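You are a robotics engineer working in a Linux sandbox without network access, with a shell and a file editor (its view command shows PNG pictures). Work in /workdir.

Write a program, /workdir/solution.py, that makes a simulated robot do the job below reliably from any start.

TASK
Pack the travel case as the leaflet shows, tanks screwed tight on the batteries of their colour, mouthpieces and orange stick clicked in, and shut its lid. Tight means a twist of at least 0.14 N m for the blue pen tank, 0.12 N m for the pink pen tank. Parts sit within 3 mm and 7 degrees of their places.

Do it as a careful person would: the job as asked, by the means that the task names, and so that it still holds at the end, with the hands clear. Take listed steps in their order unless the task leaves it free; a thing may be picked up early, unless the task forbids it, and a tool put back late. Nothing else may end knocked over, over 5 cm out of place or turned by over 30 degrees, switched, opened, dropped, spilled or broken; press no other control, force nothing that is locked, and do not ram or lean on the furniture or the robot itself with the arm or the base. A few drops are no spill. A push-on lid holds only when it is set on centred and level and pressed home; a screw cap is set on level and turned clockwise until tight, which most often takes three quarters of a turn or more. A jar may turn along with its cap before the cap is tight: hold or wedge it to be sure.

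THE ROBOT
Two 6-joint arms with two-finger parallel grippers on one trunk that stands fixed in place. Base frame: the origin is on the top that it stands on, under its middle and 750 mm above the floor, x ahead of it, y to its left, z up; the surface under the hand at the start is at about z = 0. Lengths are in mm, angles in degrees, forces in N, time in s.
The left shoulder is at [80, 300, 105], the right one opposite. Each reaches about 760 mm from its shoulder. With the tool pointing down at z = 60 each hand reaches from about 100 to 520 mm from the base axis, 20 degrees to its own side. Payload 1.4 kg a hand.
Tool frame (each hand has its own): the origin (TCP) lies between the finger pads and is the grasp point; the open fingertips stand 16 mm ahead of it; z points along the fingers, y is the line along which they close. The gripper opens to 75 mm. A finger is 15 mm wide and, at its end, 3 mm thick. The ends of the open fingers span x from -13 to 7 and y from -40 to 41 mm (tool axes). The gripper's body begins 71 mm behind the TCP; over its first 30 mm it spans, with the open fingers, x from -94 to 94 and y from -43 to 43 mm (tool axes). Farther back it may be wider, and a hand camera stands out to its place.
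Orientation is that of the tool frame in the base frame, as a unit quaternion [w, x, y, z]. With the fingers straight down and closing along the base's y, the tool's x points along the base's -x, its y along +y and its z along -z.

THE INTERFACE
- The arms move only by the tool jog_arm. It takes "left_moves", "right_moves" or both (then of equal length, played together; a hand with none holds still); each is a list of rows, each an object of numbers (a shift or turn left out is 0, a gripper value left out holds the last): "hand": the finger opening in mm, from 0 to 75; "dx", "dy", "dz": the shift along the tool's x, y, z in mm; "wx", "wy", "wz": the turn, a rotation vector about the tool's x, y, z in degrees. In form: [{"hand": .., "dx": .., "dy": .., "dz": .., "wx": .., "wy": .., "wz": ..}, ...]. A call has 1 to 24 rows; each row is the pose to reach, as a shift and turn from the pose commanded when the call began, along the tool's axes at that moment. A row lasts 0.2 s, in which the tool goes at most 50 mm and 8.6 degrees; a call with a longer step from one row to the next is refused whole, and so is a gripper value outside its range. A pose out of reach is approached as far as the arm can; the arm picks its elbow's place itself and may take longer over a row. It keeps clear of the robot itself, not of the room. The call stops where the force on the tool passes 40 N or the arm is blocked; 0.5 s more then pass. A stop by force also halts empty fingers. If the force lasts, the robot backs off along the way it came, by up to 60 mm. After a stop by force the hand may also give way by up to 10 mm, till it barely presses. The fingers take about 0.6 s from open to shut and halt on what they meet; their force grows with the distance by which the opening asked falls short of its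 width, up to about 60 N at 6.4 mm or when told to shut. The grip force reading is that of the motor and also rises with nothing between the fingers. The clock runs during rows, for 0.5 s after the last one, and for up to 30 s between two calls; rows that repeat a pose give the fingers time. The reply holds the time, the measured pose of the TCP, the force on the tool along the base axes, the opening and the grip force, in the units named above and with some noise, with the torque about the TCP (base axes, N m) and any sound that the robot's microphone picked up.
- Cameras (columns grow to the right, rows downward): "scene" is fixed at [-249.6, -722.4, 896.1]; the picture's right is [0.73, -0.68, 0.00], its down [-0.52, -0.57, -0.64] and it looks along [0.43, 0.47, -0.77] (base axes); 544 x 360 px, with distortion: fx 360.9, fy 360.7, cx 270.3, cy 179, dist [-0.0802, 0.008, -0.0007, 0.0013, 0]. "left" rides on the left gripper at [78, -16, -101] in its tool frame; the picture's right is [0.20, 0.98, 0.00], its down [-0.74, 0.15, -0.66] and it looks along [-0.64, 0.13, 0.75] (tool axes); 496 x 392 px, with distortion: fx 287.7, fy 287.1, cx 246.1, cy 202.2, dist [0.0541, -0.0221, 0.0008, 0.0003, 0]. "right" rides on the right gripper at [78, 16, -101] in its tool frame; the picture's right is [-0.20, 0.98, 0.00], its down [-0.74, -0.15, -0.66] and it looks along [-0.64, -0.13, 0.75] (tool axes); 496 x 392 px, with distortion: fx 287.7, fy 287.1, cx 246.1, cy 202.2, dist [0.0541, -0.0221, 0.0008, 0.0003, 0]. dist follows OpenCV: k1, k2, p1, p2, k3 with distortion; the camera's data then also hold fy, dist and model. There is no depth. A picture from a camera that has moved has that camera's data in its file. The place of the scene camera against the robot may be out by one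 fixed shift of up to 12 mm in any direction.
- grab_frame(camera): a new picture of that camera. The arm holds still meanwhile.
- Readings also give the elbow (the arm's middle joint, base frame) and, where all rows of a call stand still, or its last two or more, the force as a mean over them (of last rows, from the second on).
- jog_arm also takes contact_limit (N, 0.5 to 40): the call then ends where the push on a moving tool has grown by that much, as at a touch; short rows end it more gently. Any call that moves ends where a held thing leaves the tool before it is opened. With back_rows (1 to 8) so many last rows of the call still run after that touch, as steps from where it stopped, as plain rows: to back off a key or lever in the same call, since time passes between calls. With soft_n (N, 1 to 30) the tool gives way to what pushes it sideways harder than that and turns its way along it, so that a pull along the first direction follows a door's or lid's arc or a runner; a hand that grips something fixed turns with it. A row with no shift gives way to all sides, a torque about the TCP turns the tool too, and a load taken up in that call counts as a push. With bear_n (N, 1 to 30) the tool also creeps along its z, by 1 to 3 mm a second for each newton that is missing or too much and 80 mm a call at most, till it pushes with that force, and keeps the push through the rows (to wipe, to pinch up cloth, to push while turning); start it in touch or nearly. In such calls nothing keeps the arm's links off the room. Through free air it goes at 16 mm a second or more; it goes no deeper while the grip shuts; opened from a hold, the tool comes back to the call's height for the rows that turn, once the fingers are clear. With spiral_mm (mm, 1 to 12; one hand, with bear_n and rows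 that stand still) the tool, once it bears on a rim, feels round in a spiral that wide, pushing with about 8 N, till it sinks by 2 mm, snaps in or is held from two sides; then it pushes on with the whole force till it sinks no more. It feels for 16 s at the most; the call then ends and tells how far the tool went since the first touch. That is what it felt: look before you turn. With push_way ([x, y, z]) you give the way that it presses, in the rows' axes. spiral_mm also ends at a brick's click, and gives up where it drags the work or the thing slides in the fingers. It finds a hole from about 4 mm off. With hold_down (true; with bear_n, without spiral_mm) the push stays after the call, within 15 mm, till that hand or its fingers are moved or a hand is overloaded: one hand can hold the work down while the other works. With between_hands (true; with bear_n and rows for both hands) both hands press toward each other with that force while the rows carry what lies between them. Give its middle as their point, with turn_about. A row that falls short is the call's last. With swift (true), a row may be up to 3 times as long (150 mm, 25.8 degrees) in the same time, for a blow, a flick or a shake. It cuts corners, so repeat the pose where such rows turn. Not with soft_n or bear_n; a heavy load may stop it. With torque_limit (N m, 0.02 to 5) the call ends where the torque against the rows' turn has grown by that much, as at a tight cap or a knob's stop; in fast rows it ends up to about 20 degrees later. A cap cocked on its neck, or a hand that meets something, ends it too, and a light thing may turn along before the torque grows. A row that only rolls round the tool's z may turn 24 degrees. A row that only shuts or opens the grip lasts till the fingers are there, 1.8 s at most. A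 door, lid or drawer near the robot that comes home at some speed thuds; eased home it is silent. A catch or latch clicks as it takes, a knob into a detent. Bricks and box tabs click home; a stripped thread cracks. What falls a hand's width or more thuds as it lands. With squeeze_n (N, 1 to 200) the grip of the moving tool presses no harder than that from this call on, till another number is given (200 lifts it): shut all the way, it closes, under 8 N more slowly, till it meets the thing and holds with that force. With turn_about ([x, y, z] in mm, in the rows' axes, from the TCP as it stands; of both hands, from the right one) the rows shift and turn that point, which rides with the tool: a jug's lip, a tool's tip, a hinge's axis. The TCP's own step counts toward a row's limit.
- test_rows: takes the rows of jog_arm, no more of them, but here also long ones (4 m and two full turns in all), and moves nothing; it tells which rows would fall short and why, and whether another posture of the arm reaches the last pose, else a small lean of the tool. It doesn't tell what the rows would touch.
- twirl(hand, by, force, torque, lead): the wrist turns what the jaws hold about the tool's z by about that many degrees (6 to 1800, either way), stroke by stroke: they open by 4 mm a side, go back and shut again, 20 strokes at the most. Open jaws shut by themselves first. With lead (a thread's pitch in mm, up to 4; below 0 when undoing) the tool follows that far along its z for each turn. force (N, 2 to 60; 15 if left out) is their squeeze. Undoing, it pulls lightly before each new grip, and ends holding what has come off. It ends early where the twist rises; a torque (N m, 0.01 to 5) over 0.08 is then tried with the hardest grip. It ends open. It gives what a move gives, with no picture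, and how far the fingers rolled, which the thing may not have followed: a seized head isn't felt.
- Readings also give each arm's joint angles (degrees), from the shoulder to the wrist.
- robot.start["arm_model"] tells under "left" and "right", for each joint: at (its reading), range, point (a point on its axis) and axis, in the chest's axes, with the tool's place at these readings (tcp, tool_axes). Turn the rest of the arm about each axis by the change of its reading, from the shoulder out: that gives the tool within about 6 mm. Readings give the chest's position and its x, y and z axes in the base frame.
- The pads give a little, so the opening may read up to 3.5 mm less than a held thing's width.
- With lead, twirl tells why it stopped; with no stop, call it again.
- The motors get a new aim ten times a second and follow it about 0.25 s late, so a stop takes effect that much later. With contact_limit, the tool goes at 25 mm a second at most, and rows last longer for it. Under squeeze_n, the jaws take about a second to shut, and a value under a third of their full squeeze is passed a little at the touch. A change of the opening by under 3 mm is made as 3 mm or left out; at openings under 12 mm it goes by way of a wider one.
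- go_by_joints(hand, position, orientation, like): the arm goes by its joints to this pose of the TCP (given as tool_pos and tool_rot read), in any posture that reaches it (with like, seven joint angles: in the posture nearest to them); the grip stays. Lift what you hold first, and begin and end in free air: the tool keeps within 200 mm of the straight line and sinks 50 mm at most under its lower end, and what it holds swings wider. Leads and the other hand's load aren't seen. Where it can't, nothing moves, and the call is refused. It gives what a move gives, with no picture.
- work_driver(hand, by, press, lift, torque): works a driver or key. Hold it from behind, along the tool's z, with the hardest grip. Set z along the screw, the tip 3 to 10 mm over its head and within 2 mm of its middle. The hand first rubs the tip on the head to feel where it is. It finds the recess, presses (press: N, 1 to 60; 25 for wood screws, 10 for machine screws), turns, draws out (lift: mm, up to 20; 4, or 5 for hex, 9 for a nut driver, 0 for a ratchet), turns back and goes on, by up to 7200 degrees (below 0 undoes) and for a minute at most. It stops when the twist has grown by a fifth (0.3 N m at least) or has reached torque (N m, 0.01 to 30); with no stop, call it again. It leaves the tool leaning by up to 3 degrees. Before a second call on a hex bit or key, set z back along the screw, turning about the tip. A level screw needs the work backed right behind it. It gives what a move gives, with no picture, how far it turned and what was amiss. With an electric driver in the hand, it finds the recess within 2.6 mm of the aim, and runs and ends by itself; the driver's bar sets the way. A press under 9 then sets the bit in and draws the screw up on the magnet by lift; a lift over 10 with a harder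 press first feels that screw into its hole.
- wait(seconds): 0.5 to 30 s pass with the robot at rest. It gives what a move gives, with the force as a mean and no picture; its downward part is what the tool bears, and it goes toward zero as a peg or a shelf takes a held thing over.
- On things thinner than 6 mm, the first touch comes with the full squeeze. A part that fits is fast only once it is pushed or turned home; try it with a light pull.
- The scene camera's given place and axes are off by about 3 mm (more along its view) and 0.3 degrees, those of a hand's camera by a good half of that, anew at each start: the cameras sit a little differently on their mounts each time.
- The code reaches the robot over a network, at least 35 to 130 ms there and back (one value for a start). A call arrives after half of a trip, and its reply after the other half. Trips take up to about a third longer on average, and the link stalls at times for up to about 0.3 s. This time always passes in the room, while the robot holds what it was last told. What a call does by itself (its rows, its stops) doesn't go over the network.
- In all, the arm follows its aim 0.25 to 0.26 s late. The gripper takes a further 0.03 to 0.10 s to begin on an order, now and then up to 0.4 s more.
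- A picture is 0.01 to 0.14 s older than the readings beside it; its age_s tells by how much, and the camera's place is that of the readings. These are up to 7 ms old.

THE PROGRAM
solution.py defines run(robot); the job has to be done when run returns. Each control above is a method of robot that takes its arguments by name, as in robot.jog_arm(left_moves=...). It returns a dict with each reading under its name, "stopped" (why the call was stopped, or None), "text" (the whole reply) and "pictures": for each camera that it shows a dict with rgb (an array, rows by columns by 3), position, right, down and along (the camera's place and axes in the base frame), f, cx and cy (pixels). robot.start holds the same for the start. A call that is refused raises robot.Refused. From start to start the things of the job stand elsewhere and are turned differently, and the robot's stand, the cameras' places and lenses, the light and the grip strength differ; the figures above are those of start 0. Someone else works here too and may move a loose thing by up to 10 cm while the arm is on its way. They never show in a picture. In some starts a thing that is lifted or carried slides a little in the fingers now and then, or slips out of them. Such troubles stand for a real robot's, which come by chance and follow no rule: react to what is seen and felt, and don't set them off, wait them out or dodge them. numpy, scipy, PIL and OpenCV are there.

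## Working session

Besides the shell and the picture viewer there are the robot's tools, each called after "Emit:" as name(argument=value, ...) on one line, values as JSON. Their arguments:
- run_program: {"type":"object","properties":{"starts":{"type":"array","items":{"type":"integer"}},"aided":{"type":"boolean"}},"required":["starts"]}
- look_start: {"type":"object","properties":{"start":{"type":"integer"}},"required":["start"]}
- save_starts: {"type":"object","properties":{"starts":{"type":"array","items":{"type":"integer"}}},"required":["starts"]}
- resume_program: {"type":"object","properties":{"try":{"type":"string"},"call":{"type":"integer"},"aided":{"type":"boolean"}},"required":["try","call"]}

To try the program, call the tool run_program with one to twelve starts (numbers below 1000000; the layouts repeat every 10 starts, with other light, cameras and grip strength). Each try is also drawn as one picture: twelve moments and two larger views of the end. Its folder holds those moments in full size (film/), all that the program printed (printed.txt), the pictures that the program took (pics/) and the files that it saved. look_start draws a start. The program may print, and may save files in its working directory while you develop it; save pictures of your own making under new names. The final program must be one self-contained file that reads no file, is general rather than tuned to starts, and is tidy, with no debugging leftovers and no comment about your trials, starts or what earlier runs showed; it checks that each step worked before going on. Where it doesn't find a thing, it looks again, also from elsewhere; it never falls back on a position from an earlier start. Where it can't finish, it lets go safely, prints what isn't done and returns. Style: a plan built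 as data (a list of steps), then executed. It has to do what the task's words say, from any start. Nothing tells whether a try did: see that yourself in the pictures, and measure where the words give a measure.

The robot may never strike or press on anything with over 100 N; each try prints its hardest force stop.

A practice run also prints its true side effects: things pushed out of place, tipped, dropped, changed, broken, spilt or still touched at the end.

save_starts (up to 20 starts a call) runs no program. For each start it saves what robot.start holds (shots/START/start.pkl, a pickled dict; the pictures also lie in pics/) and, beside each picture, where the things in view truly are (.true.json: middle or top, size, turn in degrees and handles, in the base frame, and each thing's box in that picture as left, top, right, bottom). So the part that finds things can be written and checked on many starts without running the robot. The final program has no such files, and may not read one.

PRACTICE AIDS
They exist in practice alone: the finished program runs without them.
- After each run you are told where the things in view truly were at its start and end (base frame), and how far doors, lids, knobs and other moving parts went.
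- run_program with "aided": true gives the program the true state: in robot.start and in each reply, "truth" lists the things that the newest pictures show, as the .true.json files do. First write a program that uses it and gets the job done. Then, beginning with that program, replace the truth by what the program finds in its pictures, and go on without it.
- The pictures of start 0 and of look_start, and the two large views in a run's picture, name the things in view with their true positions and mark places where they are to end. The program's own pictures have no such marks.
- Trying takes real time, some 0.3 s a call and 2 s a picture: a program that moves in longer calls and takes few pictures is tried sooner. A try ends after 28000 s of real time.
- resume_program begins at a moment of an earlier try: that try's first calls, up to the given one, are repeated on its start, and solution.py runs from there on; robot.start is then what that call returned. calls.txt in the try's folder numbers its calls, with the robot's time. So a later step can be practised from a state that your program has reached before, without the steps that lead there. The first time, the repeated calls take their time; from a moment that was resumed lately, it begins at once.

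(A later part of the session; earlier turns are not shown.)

```bash
cd /workdir && cat src/j_hands.py src/k_job.py src/l_run.py
```

```text
# ---------------------------------------------------------------- taking and setting parts

FINGERTIP, HOVER, TILT = 16.3, 12.0, 9.0
ALL_ROUND = range(0, 360, 10)
LOST = "lost"

# How a part is taken: tool poses in its frame, its width between the pads, the squeeze, how far it is lifted out,
# and what speaks against this grip where there are several.
Grip = namedtuple("Grip", "poses width force lift cost", defaults=[0])
# A hole: what it is in, where its mouth is on that, its depth, the yaws at which its part goes in, how many degrees the
# part is then turned, and with how many newtons at the most it is pushed till it clicks.
Hole = namedtuple("Hole", "base entry depth yaws turn click", defaults=[ALL_ROUND, 0, 0])
# Where a part lies in the case; where along it and how far past its axis it is held; its width there; from how far above
# its seat it is let go; and, for a square part, the corner of its pocket that has the least x and y.
Bed = namedtuple("Bed", "seat station past width drop corner")


def rings(*sizes):
    """The middle of a plane and, for each (radius, count), a ring of points round it."""
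    return [(0.0, 0.0)] + [(r * math.cos(a), r * math.sin(a)) for r, count in sizes for a in np.arange(count) * 2 * np.pi / count]


def from_above(height, yaws=ALL_ROUND, lean=0.0):
    """Tool poses in a standing part's frame, with the fingertips down to that height on it."""
    return [shift(z=height) @ spin(Z, yaw) @ spin(Y, 180 - lean) @ shift(z=-FINGERTIP) for yaw in yaws]


def leaning_grips(height, width, force, lift, leans, turns=(ALL_ROUND,)):
    """Grips from above, one for each lean of the hand (the first is liked best) and each set of yaws."""
    return [Grip(from_above(height, yaws, lean), width, force, lift, abs(lean - leans[0]) / 2) for lean in leans for yaws in turns]


def from_the_side(station, past, yaws=ALL_ROUND, way=1, lean=0.0):
    """Tool poses in a part's frame, across its axis and with the fingertips so far past it; x runs that way along it."""
    return [shift(z=station) @ spin(Z, yaw) @ spin(Y, -90 * way) @ shift(z=past) @ spin(Y, -lean) @ shift(z=-FINGERTIP) for yaw in yaws]


def for_laying(bed, lean, way=1):
    """Tool poses in a part's frame with which it can be laid on its bed."""
    return from_the_side(bed.station - way * lean / 6, bed.past, (90, 270) if bed.corner else ALL_ROUND, way, lean)


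def raised(T, mm):
    return shift(z=mm) @ T


def tipped(corner, tilt):
    """A turn about a corner that raises what lies toward +x and +y of it."""
    return frame(corner) @ spin(X, tilt) @ spin(Y, -tilt) @ inv(frame(corner))


def between_pads(local, shape):
    """A part's pose in the tool's frame, once the pads have squared it up between them."""
    axis = local[:3, 2]
    if isinstance(shape, Round):
        face = unit(Y - axis[1] * axis)
    else:
        face = max((sign * local[:3, k] for k in (0, 1) for sign in (-1, 1)), key=lambda v: v[1])
    pivot = local[:3, 3] + axis * ((10 * Z - local[:3, 3]) @ axis)
    return frame(pivot * vec(1, 0, 1), turn(np.degrees(np.cross(face, Y)))) @ frame(-pivot) @ local


def trusted(fit):
    return fit.share > 0.55 and fit.count > 10


class Hands(Cell):
    def body_of(self, thing):
        while isinstance(thing.parent, Thing):
            thing = thing.parent
        return thing

    def root_of(self, thing):
        """The part that a thing is fitted to and that stands by itself, or the thing."""
        while isinstance(thing.parent, Thing) and thing.parent.parent is not None:
            thing = thing.parent
        return thing

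    def ends_of(self, part):
        """The two ends of a part with all that is fitted to it, in its frame."""
        return np.outer((0, max(T[2, 3] + thing.shape.length for thing, T in self.world.family(part))), Z)

    # ------------------------------------------------------------ seeing parts

    def see_part(self, view, part):
        """Note how a part stands or lies in its place."""
        part = self.root_of(part)
        if part.seat[2, 2] < 0.5:
            play, leans = (0.2, 0.4, 1.5, 1, 0.3, 0.5), rings()
        elif part.shape.length > 60:
            play, leans = (0.4, 0.4, 0.1, 2, 2, 0.5), rings((2, 6), (4, 10), (6.2, 12), (8.5, 16))
        else:
            play, leans = (0.4, 0.4, 0.1, 0.8, 0.8, 0.5), rings()
        fit = self.world.fit_part(view, part, part.seat, part.seat @ shift(z=8), play, [(0, 0, 0, a, b, 0) for a, b in leans])
        trace("part", part.name, fit.share, fit.count, fit.miss)
        if trusted(fit):
            part.local, part.untouched = fit.local, False

    def see_load(self, view, part):
        """Note how a part sits between the fingers; that it has slid is believed once it is plain or has been seen twice."""
        tries, hunch, part.hunch = [(0, 0, 0, 0, a, 0) for a in (0, -2, 2)], part.hunch, None
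        fit = self.world.fit_part(view, part, part.seat, shift(z=10), (0.6, 0.25, 0.6, 0.7, 2, 1), tries)
        if fit.share < 0.72:
            slid = self.world.fit_slid(view, part)
            trace("slid?", part.name, fit.share, fit.count, slid.share, slid.count, slid.miss)
            if slid.share > 0.7 and slid.count > 1.15 * fit.count + 4:
                ends = self.ends_of(part)
                again = hunch is not None and np.abs(apply(hunch, ends) - apply(slid.local, ends)).max() < 2
                if not again and slid.count < fit.count + 25:
                    part.hunch = slid.local
                    return
                trace("slid!")
                part.seat, fit = slid.local, slid
        trace("load", part.name, fit.share, fit.count, fit.miss, fit.local[:3, 3], fit.local[:3, 2] * 57.3)
        if trusted(fit):
            part.local = between_pads(fit.local, part.shape) if isinstance(part.shape, Block) else fit.local

    def check_place(self, arm, part):
        """See that a part that was let go has come to rest in its place; if it seems not to, look from elsewhere."""
        world, body, seen = self.world, part.parent, None
        middle = self.ends_of(part).mean(0)
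        pivot = frame(apply(part.seat, middle))
        tries = [(0, 0, z, 0, 0, 0) for z in (0, 3, 6)] + [(0, 0, 4, 0, a, 0) for a in (-4, 4)]
        for roll in (None, 40, -40):
            view = self.see(arm, body) if roll is None else self.overlook(arm, world.pose(body) @ pivot, (25, 25), 190, 20, roll)
            if roll is None or self.sight(view, body):
                fit = world.fit_part(view, part, part.seat, pivot, (1, 0.6, 3, 2, 2, 0.7), tries)
                trace("placed", part.name, fit.share, fit.count, fit.miss)
                if trusted(fit):
                    if np.linalg.norm(fit.miss[:3]) < 2.8 and np.linalg.norm(fit.miss[3:]) < 6:
                        return
                    seen = fit.local
        if seen is not None:
            part.put(body, seen)
        raise Trouble(f"the {part.name} isn't in its place")

    # ------------------------------------------------------------ one hand

    def close_on(self, arm, part, width, force):
        """Shut the fingers on a part, and see by their opening that they have it."""
        got = arm.grip(0, force)
        trace("grip", part.name, got)
        if not -3 < got - width < 5:
            raise Trouble(f"the {arm.hand} hand missed the {part.name}")

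    def attach(self, part, arm):
        part.put(arm.hand, between_pads(inv(arm.pose) @ self.world.pose(part), part.shape))

    def way_to_take(self, arm, part, grip, later=lambda hold: []):
        """The pose for gripping and one above it; later gives, for a way to hold the part, poses that must be in reach too."""
        here = self.world.pose(part)
        ways = [(0.02 * abs(arm.roll(here @ G)) - hover, [here @ G, raised(here @ G, max(hover, grip.lift))] + later(G))
                for G in grip.poses for hover in (28, 18)]
        return arm.best(ways, grip.width + 18, [thing for thing, _ in self.world.family(part)], checked=2)

    def take(self, arm, part, grip, later=lambda hold: []):
        """Get a part into a hand, unless it is there."""
        world, other = self.world, self.arms[OTHER[arm.hand]]
        if part.parent == LOST:
            raise Trouble(f"the {part.name} has fallen")
        if part.parent == other.hand:
            self.hand_over(other, arm, part, grip)
        if part.parent == arm.hand:
            return
        self.park(other)
        poses, _ = self.way_to_take(arm, part, grip, later)
        if poses is None:
            raise Trouble(f"no room to take the {part.name}")
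        body, hold = self.body_of(part), inv(world.pose(part)) @ poses[0]
        arm.travel(poses[1], grip.width + 18)
        self.see_part(self.see(arm, body), part)
        arm.slide(world.pose(part) @ hold, 8)
        self.see_part(self.see(arm, body), part)
        arm.settle(world.pose(part) @ hold, across=0.6)
        self.close_on(arm, part, grip.width, grip.force)
        world.belief.doubt(body, 0.3, 0.2)
        self.see(arm, body)
        self.attach(part, arm)
        world.belief.doubt(body, 0.3, 0.2)
        arm.slide(raised(arm.pose, grip.lift), 5)
        self.see_load(arm.look(), part)

    def way_into(self, arm, hold, width, hole):
        """Poses above a hole and on the way down into it, for a part that the tool has at hold."""
        def goal(gap, yaw):
            return mouth @ shift(z=gap) @ spin(Z, yaw) @ hold

        mouth = self.world.pose(hole.base) @ hole.entry
        ways = [(0.02 * abs(arm.roll(goal(0, yaw - hole.turn / 2))),
                 [goal(HOVER, yaw)] + [goal(-0.6 * hole.depth, yaw - a) for a in range(0, hole.turn + 1, 30)] + [goal(-hole.depth, yaw)])
                for yaw in hole.yaws]
        return arm.best(ways, width + 7, [hole.base] if hole.base.parent else [], loaded=False, checked=-1)

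    def fetch(self, arm, part, grips, hole):
        """Take a part by the grip that leaves the most room, both where it stands and at the hole, and set it in there."""
        def merit(grip):
            return self.way_to_take(arm, part, grip)[1] + self.way_into(arm, grip.poses[0], grip.width, hole)[1] - grip.cost

        grip = max(grips, key=merit) if isinstance(part.parent, Thing) else grips[0]
        trace("lean", part.name, math.degrees(math.asin(-grip.poses[0][2, 0])))
        self.take(arm, part, grip)
        self.insert(arm, part, hole)

    def insert(self, arm, part, hole):
        """Bring a held part's lower end into a hole, feeling round for it where it isn't met at once."""
        base, entry, depth, click = hole.base, hole.entry, hole.depth, hole.click
        world, body, root, heard = self.world, self.body_of(base), self.root_of(base), len(self.world.sounds)

        def goal(gap, yaw, aside=(0, 0)):
            return world.pose(base) @ entry @ shift(*aside, gap) @ spin(Z, yaw) @ inv(part.local)

        def sunk():
            p = (inv(world.pose(base) @ entry) @ world.pose(part))[:3, 3]
            trace("sunk", p, world.force[arm.hand])
            return -p[2]

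        def look():
            view = self.see(arm, body)
            if base is not body:
                self.see_part(view, base)
            return view

        def clicks(aside):
            arm.slide(goal(-2, yaw, aside), 2, free=False)
            upright = world.pose(body) @ root.seat @ inv(world.pose(root)) @ goal(0, yaw)
            for _ in range(click // 2 + 4):
                deep, force = sunk(), world.force[arm.hand][2]
                inside = deep - force / 10 > 1.5
                if "snap" in " ".join(world.sounds[heard:]) or deep - force / 5 > depth + 1 or force > (click if inside else 11):
                    break
                arm.bear(upright if inside else goal(0, yaw, aside), 2.5)
            arm.ease()
            return "snap" in " ".join(world.sounds[heard:])

        def sinks(aside):
            arm.slide(goal(-min(depth, 4) - 1.5, yaw, aside), 2, free=False)
            for _ in range(2):
                if 2 < sunk() < depth - 2:
                    arm.slide(raised(arm.pose, sunk() - depth - 1), 3, free=False)
            return sunk() > max(depth / 2, depth - 3)

        poses, _ = self.way_into(arm, inv(part.local), arm.opening + 1, hole)
        if poses is None:
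            raise Trouble(f"no room to set the {part.name}")
        yaw = yaw_of(inv(world.pose(base) @ entry) @ poses[0] @ part.local)
        arm.travel(goal(HOVER, yaw))
        self.see_load(look(), part)
        if part.hunch is not None:
            arm.slide(goal(HOVER, yaw, (8, 8)))
            self.see_load(look(), part)
        for attempt, aside in enumerate(2 * rings() + 2 * rings((0.7, 5)) + rings((1.4, 7))):
            arm.slide(goal(3, yaw, aside), 6, free=attempt == 0)
            if attempt % 3 == 2:
                self.see_load(look(), part)
            elif attempt < 2 or click:
                look()
            arm.settle(goal(2.5, yaw, aside), part.local[:3, 3], across=0.45)
            trace("ready")
            if clicks(aside) if click else sinks(aside):
                return
        raise Trouble(f"the {part.name} doesn't go in")

    def let_go(self, arm, part, parent, local, wider=10, rise=25):
        arm.ease()
        arm.grip(arm.opening + wider)
        part.put(parent, local)
        arm.slide(raised(arm.pose, rise), 8)

    def lean_for(self, arm, bed):
        """How a hand has to lean along a part to lay it on its bed."""
        ways, case = [], self.world.pose(self.things["case"])
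        for lean in (0, 8, 16, 24, -10):
            T = min((bed.seat @ G for G in for_laying(bed, lean)), key=lambda T: T[2, 2])
            dipped = tipped(bed.corner, TILT) @ T if bed.corner else T
            ways.append((abs(lean - 4) / 8, [case @ raised(T, 45), case @ raised(dipped, 20), case @ raised(dipped, 6), case @ T]))
        poses, _ = arm.best(ways, 30, loaded=False, checked=2)
        if poses is None:
            raise Trouble(f"the {arm.hand} hand can't reach into the case")
        return round(-math.degrees(math.asin((case @ bed.seat)[:3, 2] @ poses[0][:3, 2])))

    def lay(self, arm, part, bed):
        """Lower a part that is held level onto its bed, turned about itself to suit the hand.

        A square part goes in by a corner, which is first dipped in and slid into the pocket's.
        """
        world, case, ends, drop = self.world, self.things["case"], self.ends_of(part), bed.drop
        seat = min((bed.seat @ spin(Z, a) for a in range(0, 360, 180 if bed.corner else 2)), key=lambda T: (T @ inv(part.local))[2, 2])
        clear = FOAM_TOP + part.shape.thickness / 2 - seat[2, 3]

        def goal(gap, aside=(0, 0), tilt=0):
            return world.pose(case) @ shift(*aside, gap) @ tipped(bed.corner or 0 * Z, tilt) @ seat @ inv(part.local)

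        def heights():
            off = apply(inv(world.pose(case)) @ world.pose(part), ends) - apply(seat, ends)
            trace("at", off, world.force[arm.hand])
            return off[:, 2]

        tilt, shove = (TILT, 3.2) if bed.corner else (0, 0)
< truncated lines 301-439 >
...80)), 9.6, 50, 25)


def lying(x, y, z):
    return shift(x, y, z) @ spin(Y, 90)


PEN_BEDS = {colour: Bed(lying(-99.75, y, 19.7), 48, 5.5, 13.5, 0, None) for colour, y in PEN_SLOTS.items()}
CAR_PLUG_BED = Bed(lying(0.3, 18, 22), 24, 2.5, 19.8, 3.5, None)
WALL_PLUG_BED = Bed(lying(-100, 18, 23) @ spin(Z, 90), 31, -1.7, 30, 2.5, (-84.3, 3, 12))


class Packer(Hands):
    """The fitter is the arm at the holder of the pen parts; the packer is the other one.

    Each step goes by where its part is just now, so that it can be begun again after trouble.
    """

    def __init__(self, robot):
        super().__init__(robot)
        self.case, self.stand, self.lid = (self.things[name] for name in ("case", "pen parts holder", "lid"))
        self.fitter = self.packer = None
        self.lid_touched = False

    def look_round(self):
        self.survey(self.world.bodies)
        self.fitter = self.nearest(self.world.pose(self.stand)[:3, 3])
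        self.packer = self.arms[OTHER[self.fitter.hand]]

    def start_tank(self, colour):
        """Set a tank on its battery, turn it till the thread has caught, and see that the battery comes up with it."""
        world, arm, tank, battery = self.world, self.fitter, self.things[f"{colour} tank"], self.things[f"{colour} battery"]
        self.fetch(arm, tank, [BY_TANK], Hole(battery, shift(z=74), 2.7, turn=180))
        seat = world.pose(battery) @ shift(z=68)
        yaw = yaw_of(inv(seat) @ world.pose(tank))
        arm.follow([seat @ spin(Z, yaw - a) @ inv(tank.local) for a in np.linspace(7.5, 180, 24)], free=False)
        arm.ease()
        arm.slide(raised(arm.pose, 24), 5)
        view, hold, socket = self.see(arm, self.stand), tank.local, battery.seat
        left = world.fit_part(view, battery, battery.local, socket, (0.4, 0.4, 0.1, 2, 2, 0.5))
        caught = shift(z=TANK_ON_BATTERY + 1.3)
        battery.put(arm.hand, hold @ inv(caught))
        came = world.fit_part(view, battery, battery.local, shift(z=10), (0.6, 0.25, 0.6, 0.7, 2, 1))
        trace("caught", came.share, came.count, left.share, left.count)
        if came.share < left.share:
            battery.put(self.stand, socket)
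            raise Trouble("the thread didn't catch")
        tank.put(battery, caught)
        self.see_load(view, battery)

    def tighten_tank(self, colour):
        """Turn the tank stroke by stroke while the other hand holds the battery, till it slips there at a good twist."""
        world, arm, tank, battery = self.world, self.fitter, self.things[f"{colour} tank"], self.things[f"{colour} battery"]
        self.take(arm, battery, PEN_BY_TANK)
        self.meet(arm, self.packer, battery, PEN_BY_BATTERY, (0,), (-100, -50, 0, 50, 100))
        yaw, angle, surplus = yaw_of(inv(world.pose(battery)) @ arm.pose) + 180, 0, 0.0

        def rolled(angle):
            return world.pose(battery) @ shift(z=TANK_ON_BATTERY) @ from_above(21, [yaw])[0] @ spin(Z, angle) @ shift(3)

        def grip_anew(start, end, force):
            arm.grip(28)
            self.see_load(arm.look(), battery)
            arm.follow([rolled(a) for a in np.linspace(start, end, 2 + abs(end - start) // 8)])
            arm.settle(rolled(end), across=1.2, along=1.5, tries=2)
            self.close_on(arm, tank, BY_TANK.width, force)

        def roll_on(end):
            """Gives the twist, as the mean of what the two wrists feel."""
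            arm.follow([rolled(end - a) for a in (33, 26, 19, 12, 6, 0, 0, 0)], free=False)
            return (world.torque[arm.hand] - world.torque[self.packer.hand]) @ world.pose(battery)[:3, 2] / 2

        for segment in range(50):
            if segment % 5 == 0:
                grip_anew(angle, -100, 48)
            angle = 40 * (segment % 5) - 60
            twisted = roll_on(angle)
            trace("twist", twisted)
            surplus += max(twisted - TIGHT, 0)
            if surplus > 0.14:
                break
        else:
            raise Trouble(f"the {colour} tank doesn't come tight")
        tank.put(battery, shift(z=TANK_ON_BATTERY))
        grip_anew(angle, 0, BY_TANK.force)
        self.attach(battery, arm)
        self.withdraw(self.packer)
        self.see_load(arm.look(), battery)

    def stand_pen(self, colour):
        self.set_upright(self.fitter, self.things[f"{colour} battery"], [PEN_BY_TANK], self.stand, BATTERY_SOCKETS[colour], 16)

    def pack_upright(self, name, grips, place, depth):
        self.set_upright(self.packer, self.things[name], grips, self.case, place, depth)

    def set_upright(self, arm, part, grips, body, place, depth):
        self.fetch(arm, part, grips, Hole(body, shift(*place, body.shape.top), depth))
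        self.let_go(arm, part, body, shift(*place, body.shape.top - depth), rise=28)
        self.check_place(arm, part)

    def click_mouthpiece(self, colour):
        arm, part, tank = self.fitter, self.things[f"{colour} mouthpiece"], self.things[f"{colour} tank"]
        self.fetch(arm, part, BY_MOUTHPIECE, Hole(tank, shift(z=45), 6, click=18))
        self.let_go(arm, part, tank, shift(z=39), rise=14)

    def click_stick(self):
        """The stick is keyed: it goes in facing as it and the plug stand in their holder."""
        arm, stick, plug = self.fitter, self.things["stick"], self.things["wall plug"]
        self.fetch(arm, stick, BY_STICK, Hole(plug, shift(z=46), 9, (0,), click=28))
        self.let_go(arm, stick, plug, shift(z=STICK_ON_PLUG))

    def pack_lying(self, name, bed, standing=None):
        """Lay a part on its bed. One that stands is taken by the fitter, with that grip, and handed over."""
        world, arm, part = self.world, self.packer, self.things[name]
        if part.parent in (self.stand, self.fitter.hand):
            self.take(self.fitter, part, standing)
            self.hand_over(self.fitter, arm, part, Grip(for_laying(bed, self.lean_for(arm, bed)), bed.width, 200, 0))
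        elif isinstance(part.parent, Thing):
            holds = [G for way in (-1, 1) for lean in (0, 16) for G in for_laying(bed, lean, way)
                     if (part.local @ G)[2, 2] < 0 and abs((part.local @ G)[2, 1]) < 0.09]
            self.take(arm, part, Grip(holds, bed.width, 30, 25), lambda hold: [world.pose(self.case) @ raised(bed.seat, 3) @ hold])
        if part.parent != arm.hand:
            raise Trouble(f"the {name} has fallen")
        self.lay(arm, part, bed)
        self.check_place(arm, part)

    def see_lid(self):
        """Look at the lid from three sides; gives the angle at which it covers the most dark and the least light."""
        world, arm, lid, angles = self.world, self.packer, self.lid, np.arange(0, LID_OPEN + 1, 2)
        lid.local, views, cover = Lid.hinged(90), [], 0
        for roll in (None, 70, -70):
            views.append(self.overlook(arm, world.pose(self.case) @ shift(0, 30, 50), (110, 100), 300, 35, roll))
            case, dark = inv(world.camera(views[-1])) @ world.pose(self.case), views[-1].pic.dark()
            weight = np.where(dark, 1, -3) * (1 - world.hand_mask(views[-1]))
            cover += vec(*(np.sum(weight * views[-1].pic.silhouette([apply(case @ Lid.hinged(a), Lid.points)])) for a in angles))
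            trace("lid seen", angles[cover.argmax()], cover.max())
        angle = angles[cover.argmax()]
        lid.local = Lid.hinged(angle)
        fit = max((world.fit_part(view, lid, lid.local, lid.local, (1, 1, 1, 1.5, 0.5, 0.5), reaches=(5, 3, 2)) for view in views),
                  key=lambda fit: fit.share * fit.count)
        trace("lid fit", fit.share, fit.count, fit.miss)
        self.park(arm)
        return angle - fit.miss[3] if trusted(fit) else angle

    def fork(self, angle, side, slope, skew, flip, back=0):
        """The pose of a hand that has the lid's side wall loosely between its fingers, the rim close to one of them."""
        hinged = Lid.hinged(angle)
        along = apply(spin(Z, skew) @ spin(Y, -side * slope), -side * X)
        across = flip * unit(hinged[:3, 2] - along * (along @ hinged[:3, 2]))
        rim = frame(apply(hinged, (side * 112.5, -148, 0)), np.array([np.cross(across, along), across, along]).T)
        overlap = 12 + FORK_OPENING * max(along @ hinged[:3, 2], 0)
        return self.world.pose(self.case) @ rim @ shift(2, flip * (FORK_OPENING / 2 - 2), overlap - FINGERTIP - back)

    def way_to_fork(self, start):
        """How much room there is to take the lid at an angle, and with which arm and in which way."""
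        ranked, angles, case = [], np.linspace(start, 18, 5), self.world.pose(self.case)
        ways = [way for way in itertools.product((-1, 1), (30, 34, 38), (-40, -20, -10, 0, 10, 20, 40), (-1, 1))
                if all(abs(self.fork(a, *way)[:3, 2] @ (case @ Lid.hinged(a))[:3, 2]) < 0.63 for a in angles)]
        for arm in self.arms.values():
            standing, moving, leaving = (self.world.clearance(arm.hand, FORK_OPENING, without, partner=False)
                                         for without in ([], [self.lid], [thing for thing, _ in self.world.family(self.case)]))
            for way in ways:
                poses = [self.fork(start, *way, 50)] + [self.fork(a, *way) for a in angles] + [self.fork(6, *way, back) for back in (0, 25)]
                joints = [arm.joints(T) for T in poses]
                room = min(map(joint_room, joints))
                if room > 4:
                    gap = min(standing(joints[0])[0], moving(np.array(joints[:-2])).min(), leaving(joints[-1])[0] + 10)
                    ranked.append((min(room, 12) + min(gap, 20) - way[1] / 5 - abs(way[2]) / 5, gap, arm, way))
        return max(ranked, key=lambda entry: entry[0], default=(0, 0, None, None))[1:]

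    def tip_lid(self, start):
        """Push the lid just past upright, where its hinge holds it, with the shut fingertips; tells whether there was room."""
        def behind(arm, angle, station, pitch, roll):
            p = apply(self.world.pose(self.case) @ Lid.hinged(angle), (station, -143, LID_DEPTH + 24))
            return pointing(p, arm.heading(p), pitch, roll) @ shift(z=-FINGERTIP)

        found = []
        for arm in self.arms.values():
            ways = [[behind(arm, a, *way) for a in np.linspace(start, 73, 12)]
                    for way in itertools.product(range(-90, 91, 30), (15, 30), (-90, -60, 60, 90))]
            found.append((*arm.best([(0, [raised(way[0], 40)] + way) for way in ways], 0, least=4, checked=2), arm))
        poses, merit, arm = max(found, key=lambda entry: entry[1])
        trace("tip", arm.hand, merit)
        if poses is None:
            return False
        self.park(self.arms[OTHER[arm.hand]])
        arm.grip(0)
        arm.travel(poses[0])
        self.lid_touched = True
        arm.slide(poses[1], 6)
        arm.follow(poses[2:], free=False)
        self.lid.local = Lid.hinged(80)
        arm.slide(poses[-4] @ shift(z=-40), 6)
        self.park(arm)
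        return True

    def lower_lid(self, start):
        """Bring the lid down in the fork of a hand till it lies on one finger, and draw that out."""
        gap, arm, way = self.way_to_fork(start)
        trace("lid", gap, arm and arm.hand, way)
        if gap < 5:
            raise Trouble("no room to take the lid")
        self.park(self.arms[OTHER[arm.hand]])
        arm.travel(self.fork(start, *way, 50), FORK_OPENING)
        self.lid_touched = True
        arm.slide(self.fork(start, *way), 6)
        arm.follow([self.fork(a, *way) for a in np.r_[np.arange(start, 20, -2.5), np.arange(20, 5.9, -1)]], free=False)
        self.lid.local = Lid.hinged(0)
        out = frame(14 * way[0] * self.world.pose(self.case)[:3, 0]) @ arm.pose
        for _ in range(2):
            arm.slide(out, 1, free=False)
        arm.slide(raised(arm.pose @ shift(z=-18), 22))
        self.park(arm)

    def shut_lid(self):
        angle = self.see_lid() if self.lid_touched else LID_OPEN
        if angle > 100 and self.way_to_fork(angle - 4)[0] < 10 and self.tip_lid(angle):
            angle = self.see_lid()
        if angle > 20:
            self.lower_lid(angle - 4)
            angle = self.see_lid()
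        if angle > 2.5:
            raise Trouble(f"the lid stands {angle:.0f} degrees open")

    def carry_out(self, step):
        """Do a step; after trouble, get clear, look again and begin it anew. Tells whether it got done."""
        for attempt in range(4):
            try:
                if attempt:
                    self.get_clear()
                    missing = self.look_again() if self.fitter else []
                    if missing and not self.lid_touched:
                        self.survey(missing)
                step.action(self, *step.arguments)
                return True
            except (Trouble, self.robot.Refused) as trouble:
                trace("again", trouble)
                print(f"Trouble while trying to {step.words}: {trouble}.")
        return False

    def give_up(self):
        try:
            self.get_clear()
            for arm in self.arms.values():
                if arm.load:
                    self.put_down(arm)
        except (Trouble, self.robot.Refused) as trouble:
            print(f"Trouble while letting go: {trouble}.")


# ---------------------------------------------------------------- the plan

Step = namedtuple("Step", "words action arguments")


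def plan():
    steps = [Step("find the case and the holders", Packer.look_round, ())]
    for colour in BATTERY_SOCKETS:
        steps += [Step(f"start the {colour} tank on its battery", Packer.start_tank, (colour,)),
                  Step(f"screw the {colour} tank tight", Packer.tighten_tank, (colour,)),
                  Step(f"stand the {colour} pen back", Packer.stand_pen, (colour,))]
    steps += [Step(f"click the {colour} pen's mouthpiece in", Packer.click_mouthpiece, (colour,)) for colour in BATTERY_SOCKETS]
    steps += [Step(f"pack the {colour} pen", Packer.pack_lying, (f"{colour} battery", bed, PEN_BY_TANK))
              for colour, bed in PEN_BEDS.items()]
    steps += [Step("pack the car plug", Packer.pack_lying, ("car plug", CAR_PLUG_BED)),
              Step("click the stick into the wall plug", Packer.click_stick, ()),
              Step("pack the wall plug", Packer.pack_lying, ("wall plug", WALL_PLUG_BED, PLUG_BY_STICK))]
    steps += [Step(f"pack coil {k}", Packer.pack_upright, (f"coil {k}", BY_COIL, hole, 11)) for k, hole in enumerate(COIL_HOLES, 1)]
    steps += [Step(f"pack the {colour} refill", Packer.pack_upright, (f"{colour} refill", BY_CAP, (RING_X, y), 16))
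              for colour, y in RINGS.items()]
    return steps + [Step("shut the lid", Packer.shut_lid, ())]


def run(robot):
    packer, steps = Packer(robot), plan()
    for k, step in enumerate(steps):
        if not packer.carry_out(step):
            packer.give_up()
            print("Not done: " + "; ".join(left.words for left in steps[k:]) + ".")
            return
    print("The case is packed and shut.")
```

```bash
cd /workdir && sed -n 298,423p src/j_hands.py && sed -n 1,16p src/k_job.py
```

```text
            return off[:, 2]

        tilt, shove = (TILT, 3.2) if bed.corner else (0, 0)
        arm.travel(goal(clear + 22))
        self.see_load(self.see(arm, case), part)
        for aside in np.array([(0, 0), (0, 0), (1, 0), (-1, 0), (0, 1), (0, -1), (2, 0), (-2, 0)]):
            arm.slide(goal(clear + 4, aside + shove, tilt), 6)
            self.see_load(self.see(arm, case), part)
            arm.settle(goal(clear + 2, aside + shove, tilt), across=0.5)
            trace("ready")
            dip = clear - 4
            if bed.corner:
                arm.slide(goal(clear - 7, aside + shove, tilt), 2, free=False)
                arm.ease()
                dip = (arm.pose - goal(0, aside + shove, tilt))[2, 3]
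                trace("dip", dip - clear)
                arm.slide(goal(dip, aside - shove, tilt), 2, free=False)
                trace("cornered", apply(inv(world.pose(case)), arm.pose[:3, 3]) - apply(inv(world.pose(case)), goal(dip, (0, 0), tilt)[:3, 3]))
            arm.follow([goal(dip + f * (drop - 1.5 - dip), aside - shove * (1 - 0.8 * f), tilt * max(1 - 1.5 * f, 0))
                        for f in np.linspace(0, 1, 8)], free=False)
            for _ in range(2):
                if heights().mean() > drop + 1.5:
                    arm.bear(goal(drop, aside), 2.5)
            self.see_load(self.see(arm, case), part)
            if heights().mean() < drop + 2.5 and heights().max() < drop + 4.5:
                self.let_go(arm, part, case, seat, 8)
                return
        raise Trouble(f"the {part.name} doesn't go into its pocket")

    # ------------------------------------------------------------ two hands

    def meeting(self, giver, taker, part, holds, rolls, spare):
        """Where to hold a part out, and which of the taker's holds suits.

        One hand has the part by its end, at one of the wrist's rolls and with room to roll on; the other comes from the side.
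        """
        world, own = self.world, inv(part.local)
        endwise, sidewise = (giver, taker) if abs(own[2, 2]) > 0.8 else (taker, giver)
        pairs = [{giver: own, taker: hold} for hold in holds]
        clear = {arm: world.clearance(arm.hand, 50, partner=False) for arm in (giver, taker)}
        s, ranked = SIDE[endwise.hand], []
        for x, y, z, pitch, roll in itertools.product((260, 300, 340), (-40, 0, 40), (250, 290, 330), (45, 60), rolls):
            T = pointing((x, s * y, z), -50 * s, pitch, roll) @ shift(z=-60)
            joints = {endwise: [endwise.joints(T @ spin(Z, more)) for more in spare]}
            if min(map(joint_room, joints[endwise])) < 5:
                continue
            pair = max(pairs, key=lambda pair: joint_room(inverse(sidewise.hand, T @ inv(pair[endwise]) @ pair[sidewise])))
            at = T @ inv(pair[endwise])
            joints[sidewise] = [sidewise.joints(at @ pair[sidewise])]
            joints[taker].append(taker.joints(at @ pair[taker] @ shift(z=-45)))
            room = min(map(joint_room, joints[giver] + joints[taker]))
            if room > 5:
                gap = min(clear[arm](np.array(joints[arm])).min() for arm in joints)
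                held = world.balls(giver.hand, np.array(joints[giver]), 26, loaded=False)
                between = min(apart(*world.balls(taker.hand, q, 50), *held).min() for q in joints[taker])
                ranked.append((min(room, 15) + min(gap, 40) + 2 * min(between, 25), gap, between, at @ own, pair[taker]))
        _, gap, between, T, hold = max(ranked, key=lambda entry: entry[0], default=(0, 0, 0, None, None))
        trace("meet", gap, between, len(ranked))
        if gap < 20 or between < 6:
            raise Trouble("no room for the hands to meet")
        return T, hold

    def meet(self, giver, taker, part, grip, rolls, spare=(0,)):
        """Hold a part out and close the other hand on it."""
        world = self.world
        self.park(taker)
        T, hold = self.meeting(giver, taker, part, grip.poses, rolls, spare)
        giver.travel(T)
        self.see_load(giver.look(), part)
        taker.travel(world.pose(part) @ hold @ shift(z=-45), 50)
        for back in (45, 25, 0):
            taker.settle(world.pose(part) @ hold @ shift(z=-back), across=2, along=2)
            fit = world.fit_offered(taker.look(), part)
            trace("offered", fit.share, fit.count, fit.miss)
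            if fit.share < 0.4:
                raise Trouble(f"the {part.name} isn't seen in the {giver.hand} hand")
            fit.take()
        taker.settle(world.pose(part) @ hold, across=0.7, along=0.7)
        self.close_on(taker, part, grip.width, grip.force)
        self.attach(part, taker)

    def hand_over(self, giver, taker, part, grip):
        self.meet(giver, taker, part, grip, range(-90, 91, 15 if isinstance(part.shape, Block) else 60))
        self.withdraw(giver)
        self.see_load(taker.look(), part)

    def withdraw(self, arm):
        """Open a hand, draw it back along its fingers and take it out of the way."""
        arm.grip(min(arm.opening + 20, 75))
        arm.slide(arm.pose @ shift(z=-50))
        self.park(arm)

    # ------------------------------------------------------------ after trouble

    def get_clear(self):
        """Note what has fallen, and bring both hands out from among the things, an empty one first."""
        for arm in self.arms.values():
            arm.ease()
            if arm.load and arm.opening < 3:
                arm.load.put(LOST, None)
        for arm in sorted(self.arms.values(), key=lambda arm: arm.load is not None):
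            if arm.load is None:
                arm.grip(min(arm.opening + 14, 75))
            if self.world.clearance(arm.hand, arm.opening)(arm.q)[0] < 15:
                ways = [raised(arm.pose, mm) if arm.load else arm.pose @ shift(z=-mm) for mm in (45, 30, 15)]
                arm.slide(next((T for T in ways if joint_room(arm.joints(T)) > 0), arm.pose), 6)
            self.park(arm)

    def put_down(self, arm):
        """Set what a hand holds on the bare table beside one of the bodies."""
        world, part = self.world, arm.load
        height = max((apply(T, ball[:3])[2] for thing, T in world.family(arm.hand) for ball in filling(thing.shape)), default=0)
        height = max(height + (0 if abs(part.local[2, 2]) > 0.8 else part.shape.thickness / 2), FINGERTIP + 1)
        ways = []
        for body, a, b, roll in itertools.product(world.bodies, (-1, 0, 1), (-1, 0, 1), (-90, -45, 0, 45, 90)):
            p = apply(world.pose(body), (a * (body.shape.ground[0] + 35), b * (body.shape.ground[1] + 35), height))
            T = pointing(p, arm.heading(p), 0, roll)
            if p[0] > 140:
                ways.append((arm.distance(p) / 100, [raised(T, 20), raised(T, 45), T]))
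        poses, _ = arm.best(ways, arm.opening + 10, least=8, checked=2)
        if poses is None:
            raise Trouble(f"no room to put the {part.name} down")
        arm.travel(poses[1])
        arm.slide(poses[2], 3, free=False)
        self.let_go(arm, part, LOST, None, rise=45)
        self.park(arm)


# ---------------------------------------------------------------- the steps of the job

TANK_ON_BATTERY, STICK_ON_PLUG = 70.0, 36.9
TIGHT = 0.14
FORK_OPENING = 58

BY_TANK = Grip(from_above(21), 13.8, 40, 20)
BY_MOUTHPIECE = leaning_grips(10.5, 8.4, 50, 15, (15, 0, -12))
BY_STICK = leaning_grips(22, 9.6, 50, 20, (0, -12, 12), ((0,), (180,)))
BY_COIL = leaning_grips(15, 10.7, 30, 22, (0, -12, 12, -22, 22))
BY_CAP = leaning_grips(32, 14.4, 30, 22, (0, -12, 12, -22, 22))
PEN_BY_TANK = Grip(from_above(TANK_ON_BATTERY + 21), 13.8, 40, 20)
PEN_BY_BATTERY = Grip(from_the_side(45, 17), 13.5, 200, 0)
PLUG_BY_STICK = Grip(from_above(STICK_ON_PLUG + 22, (0, 180)), 9.6, 50, 25)
```

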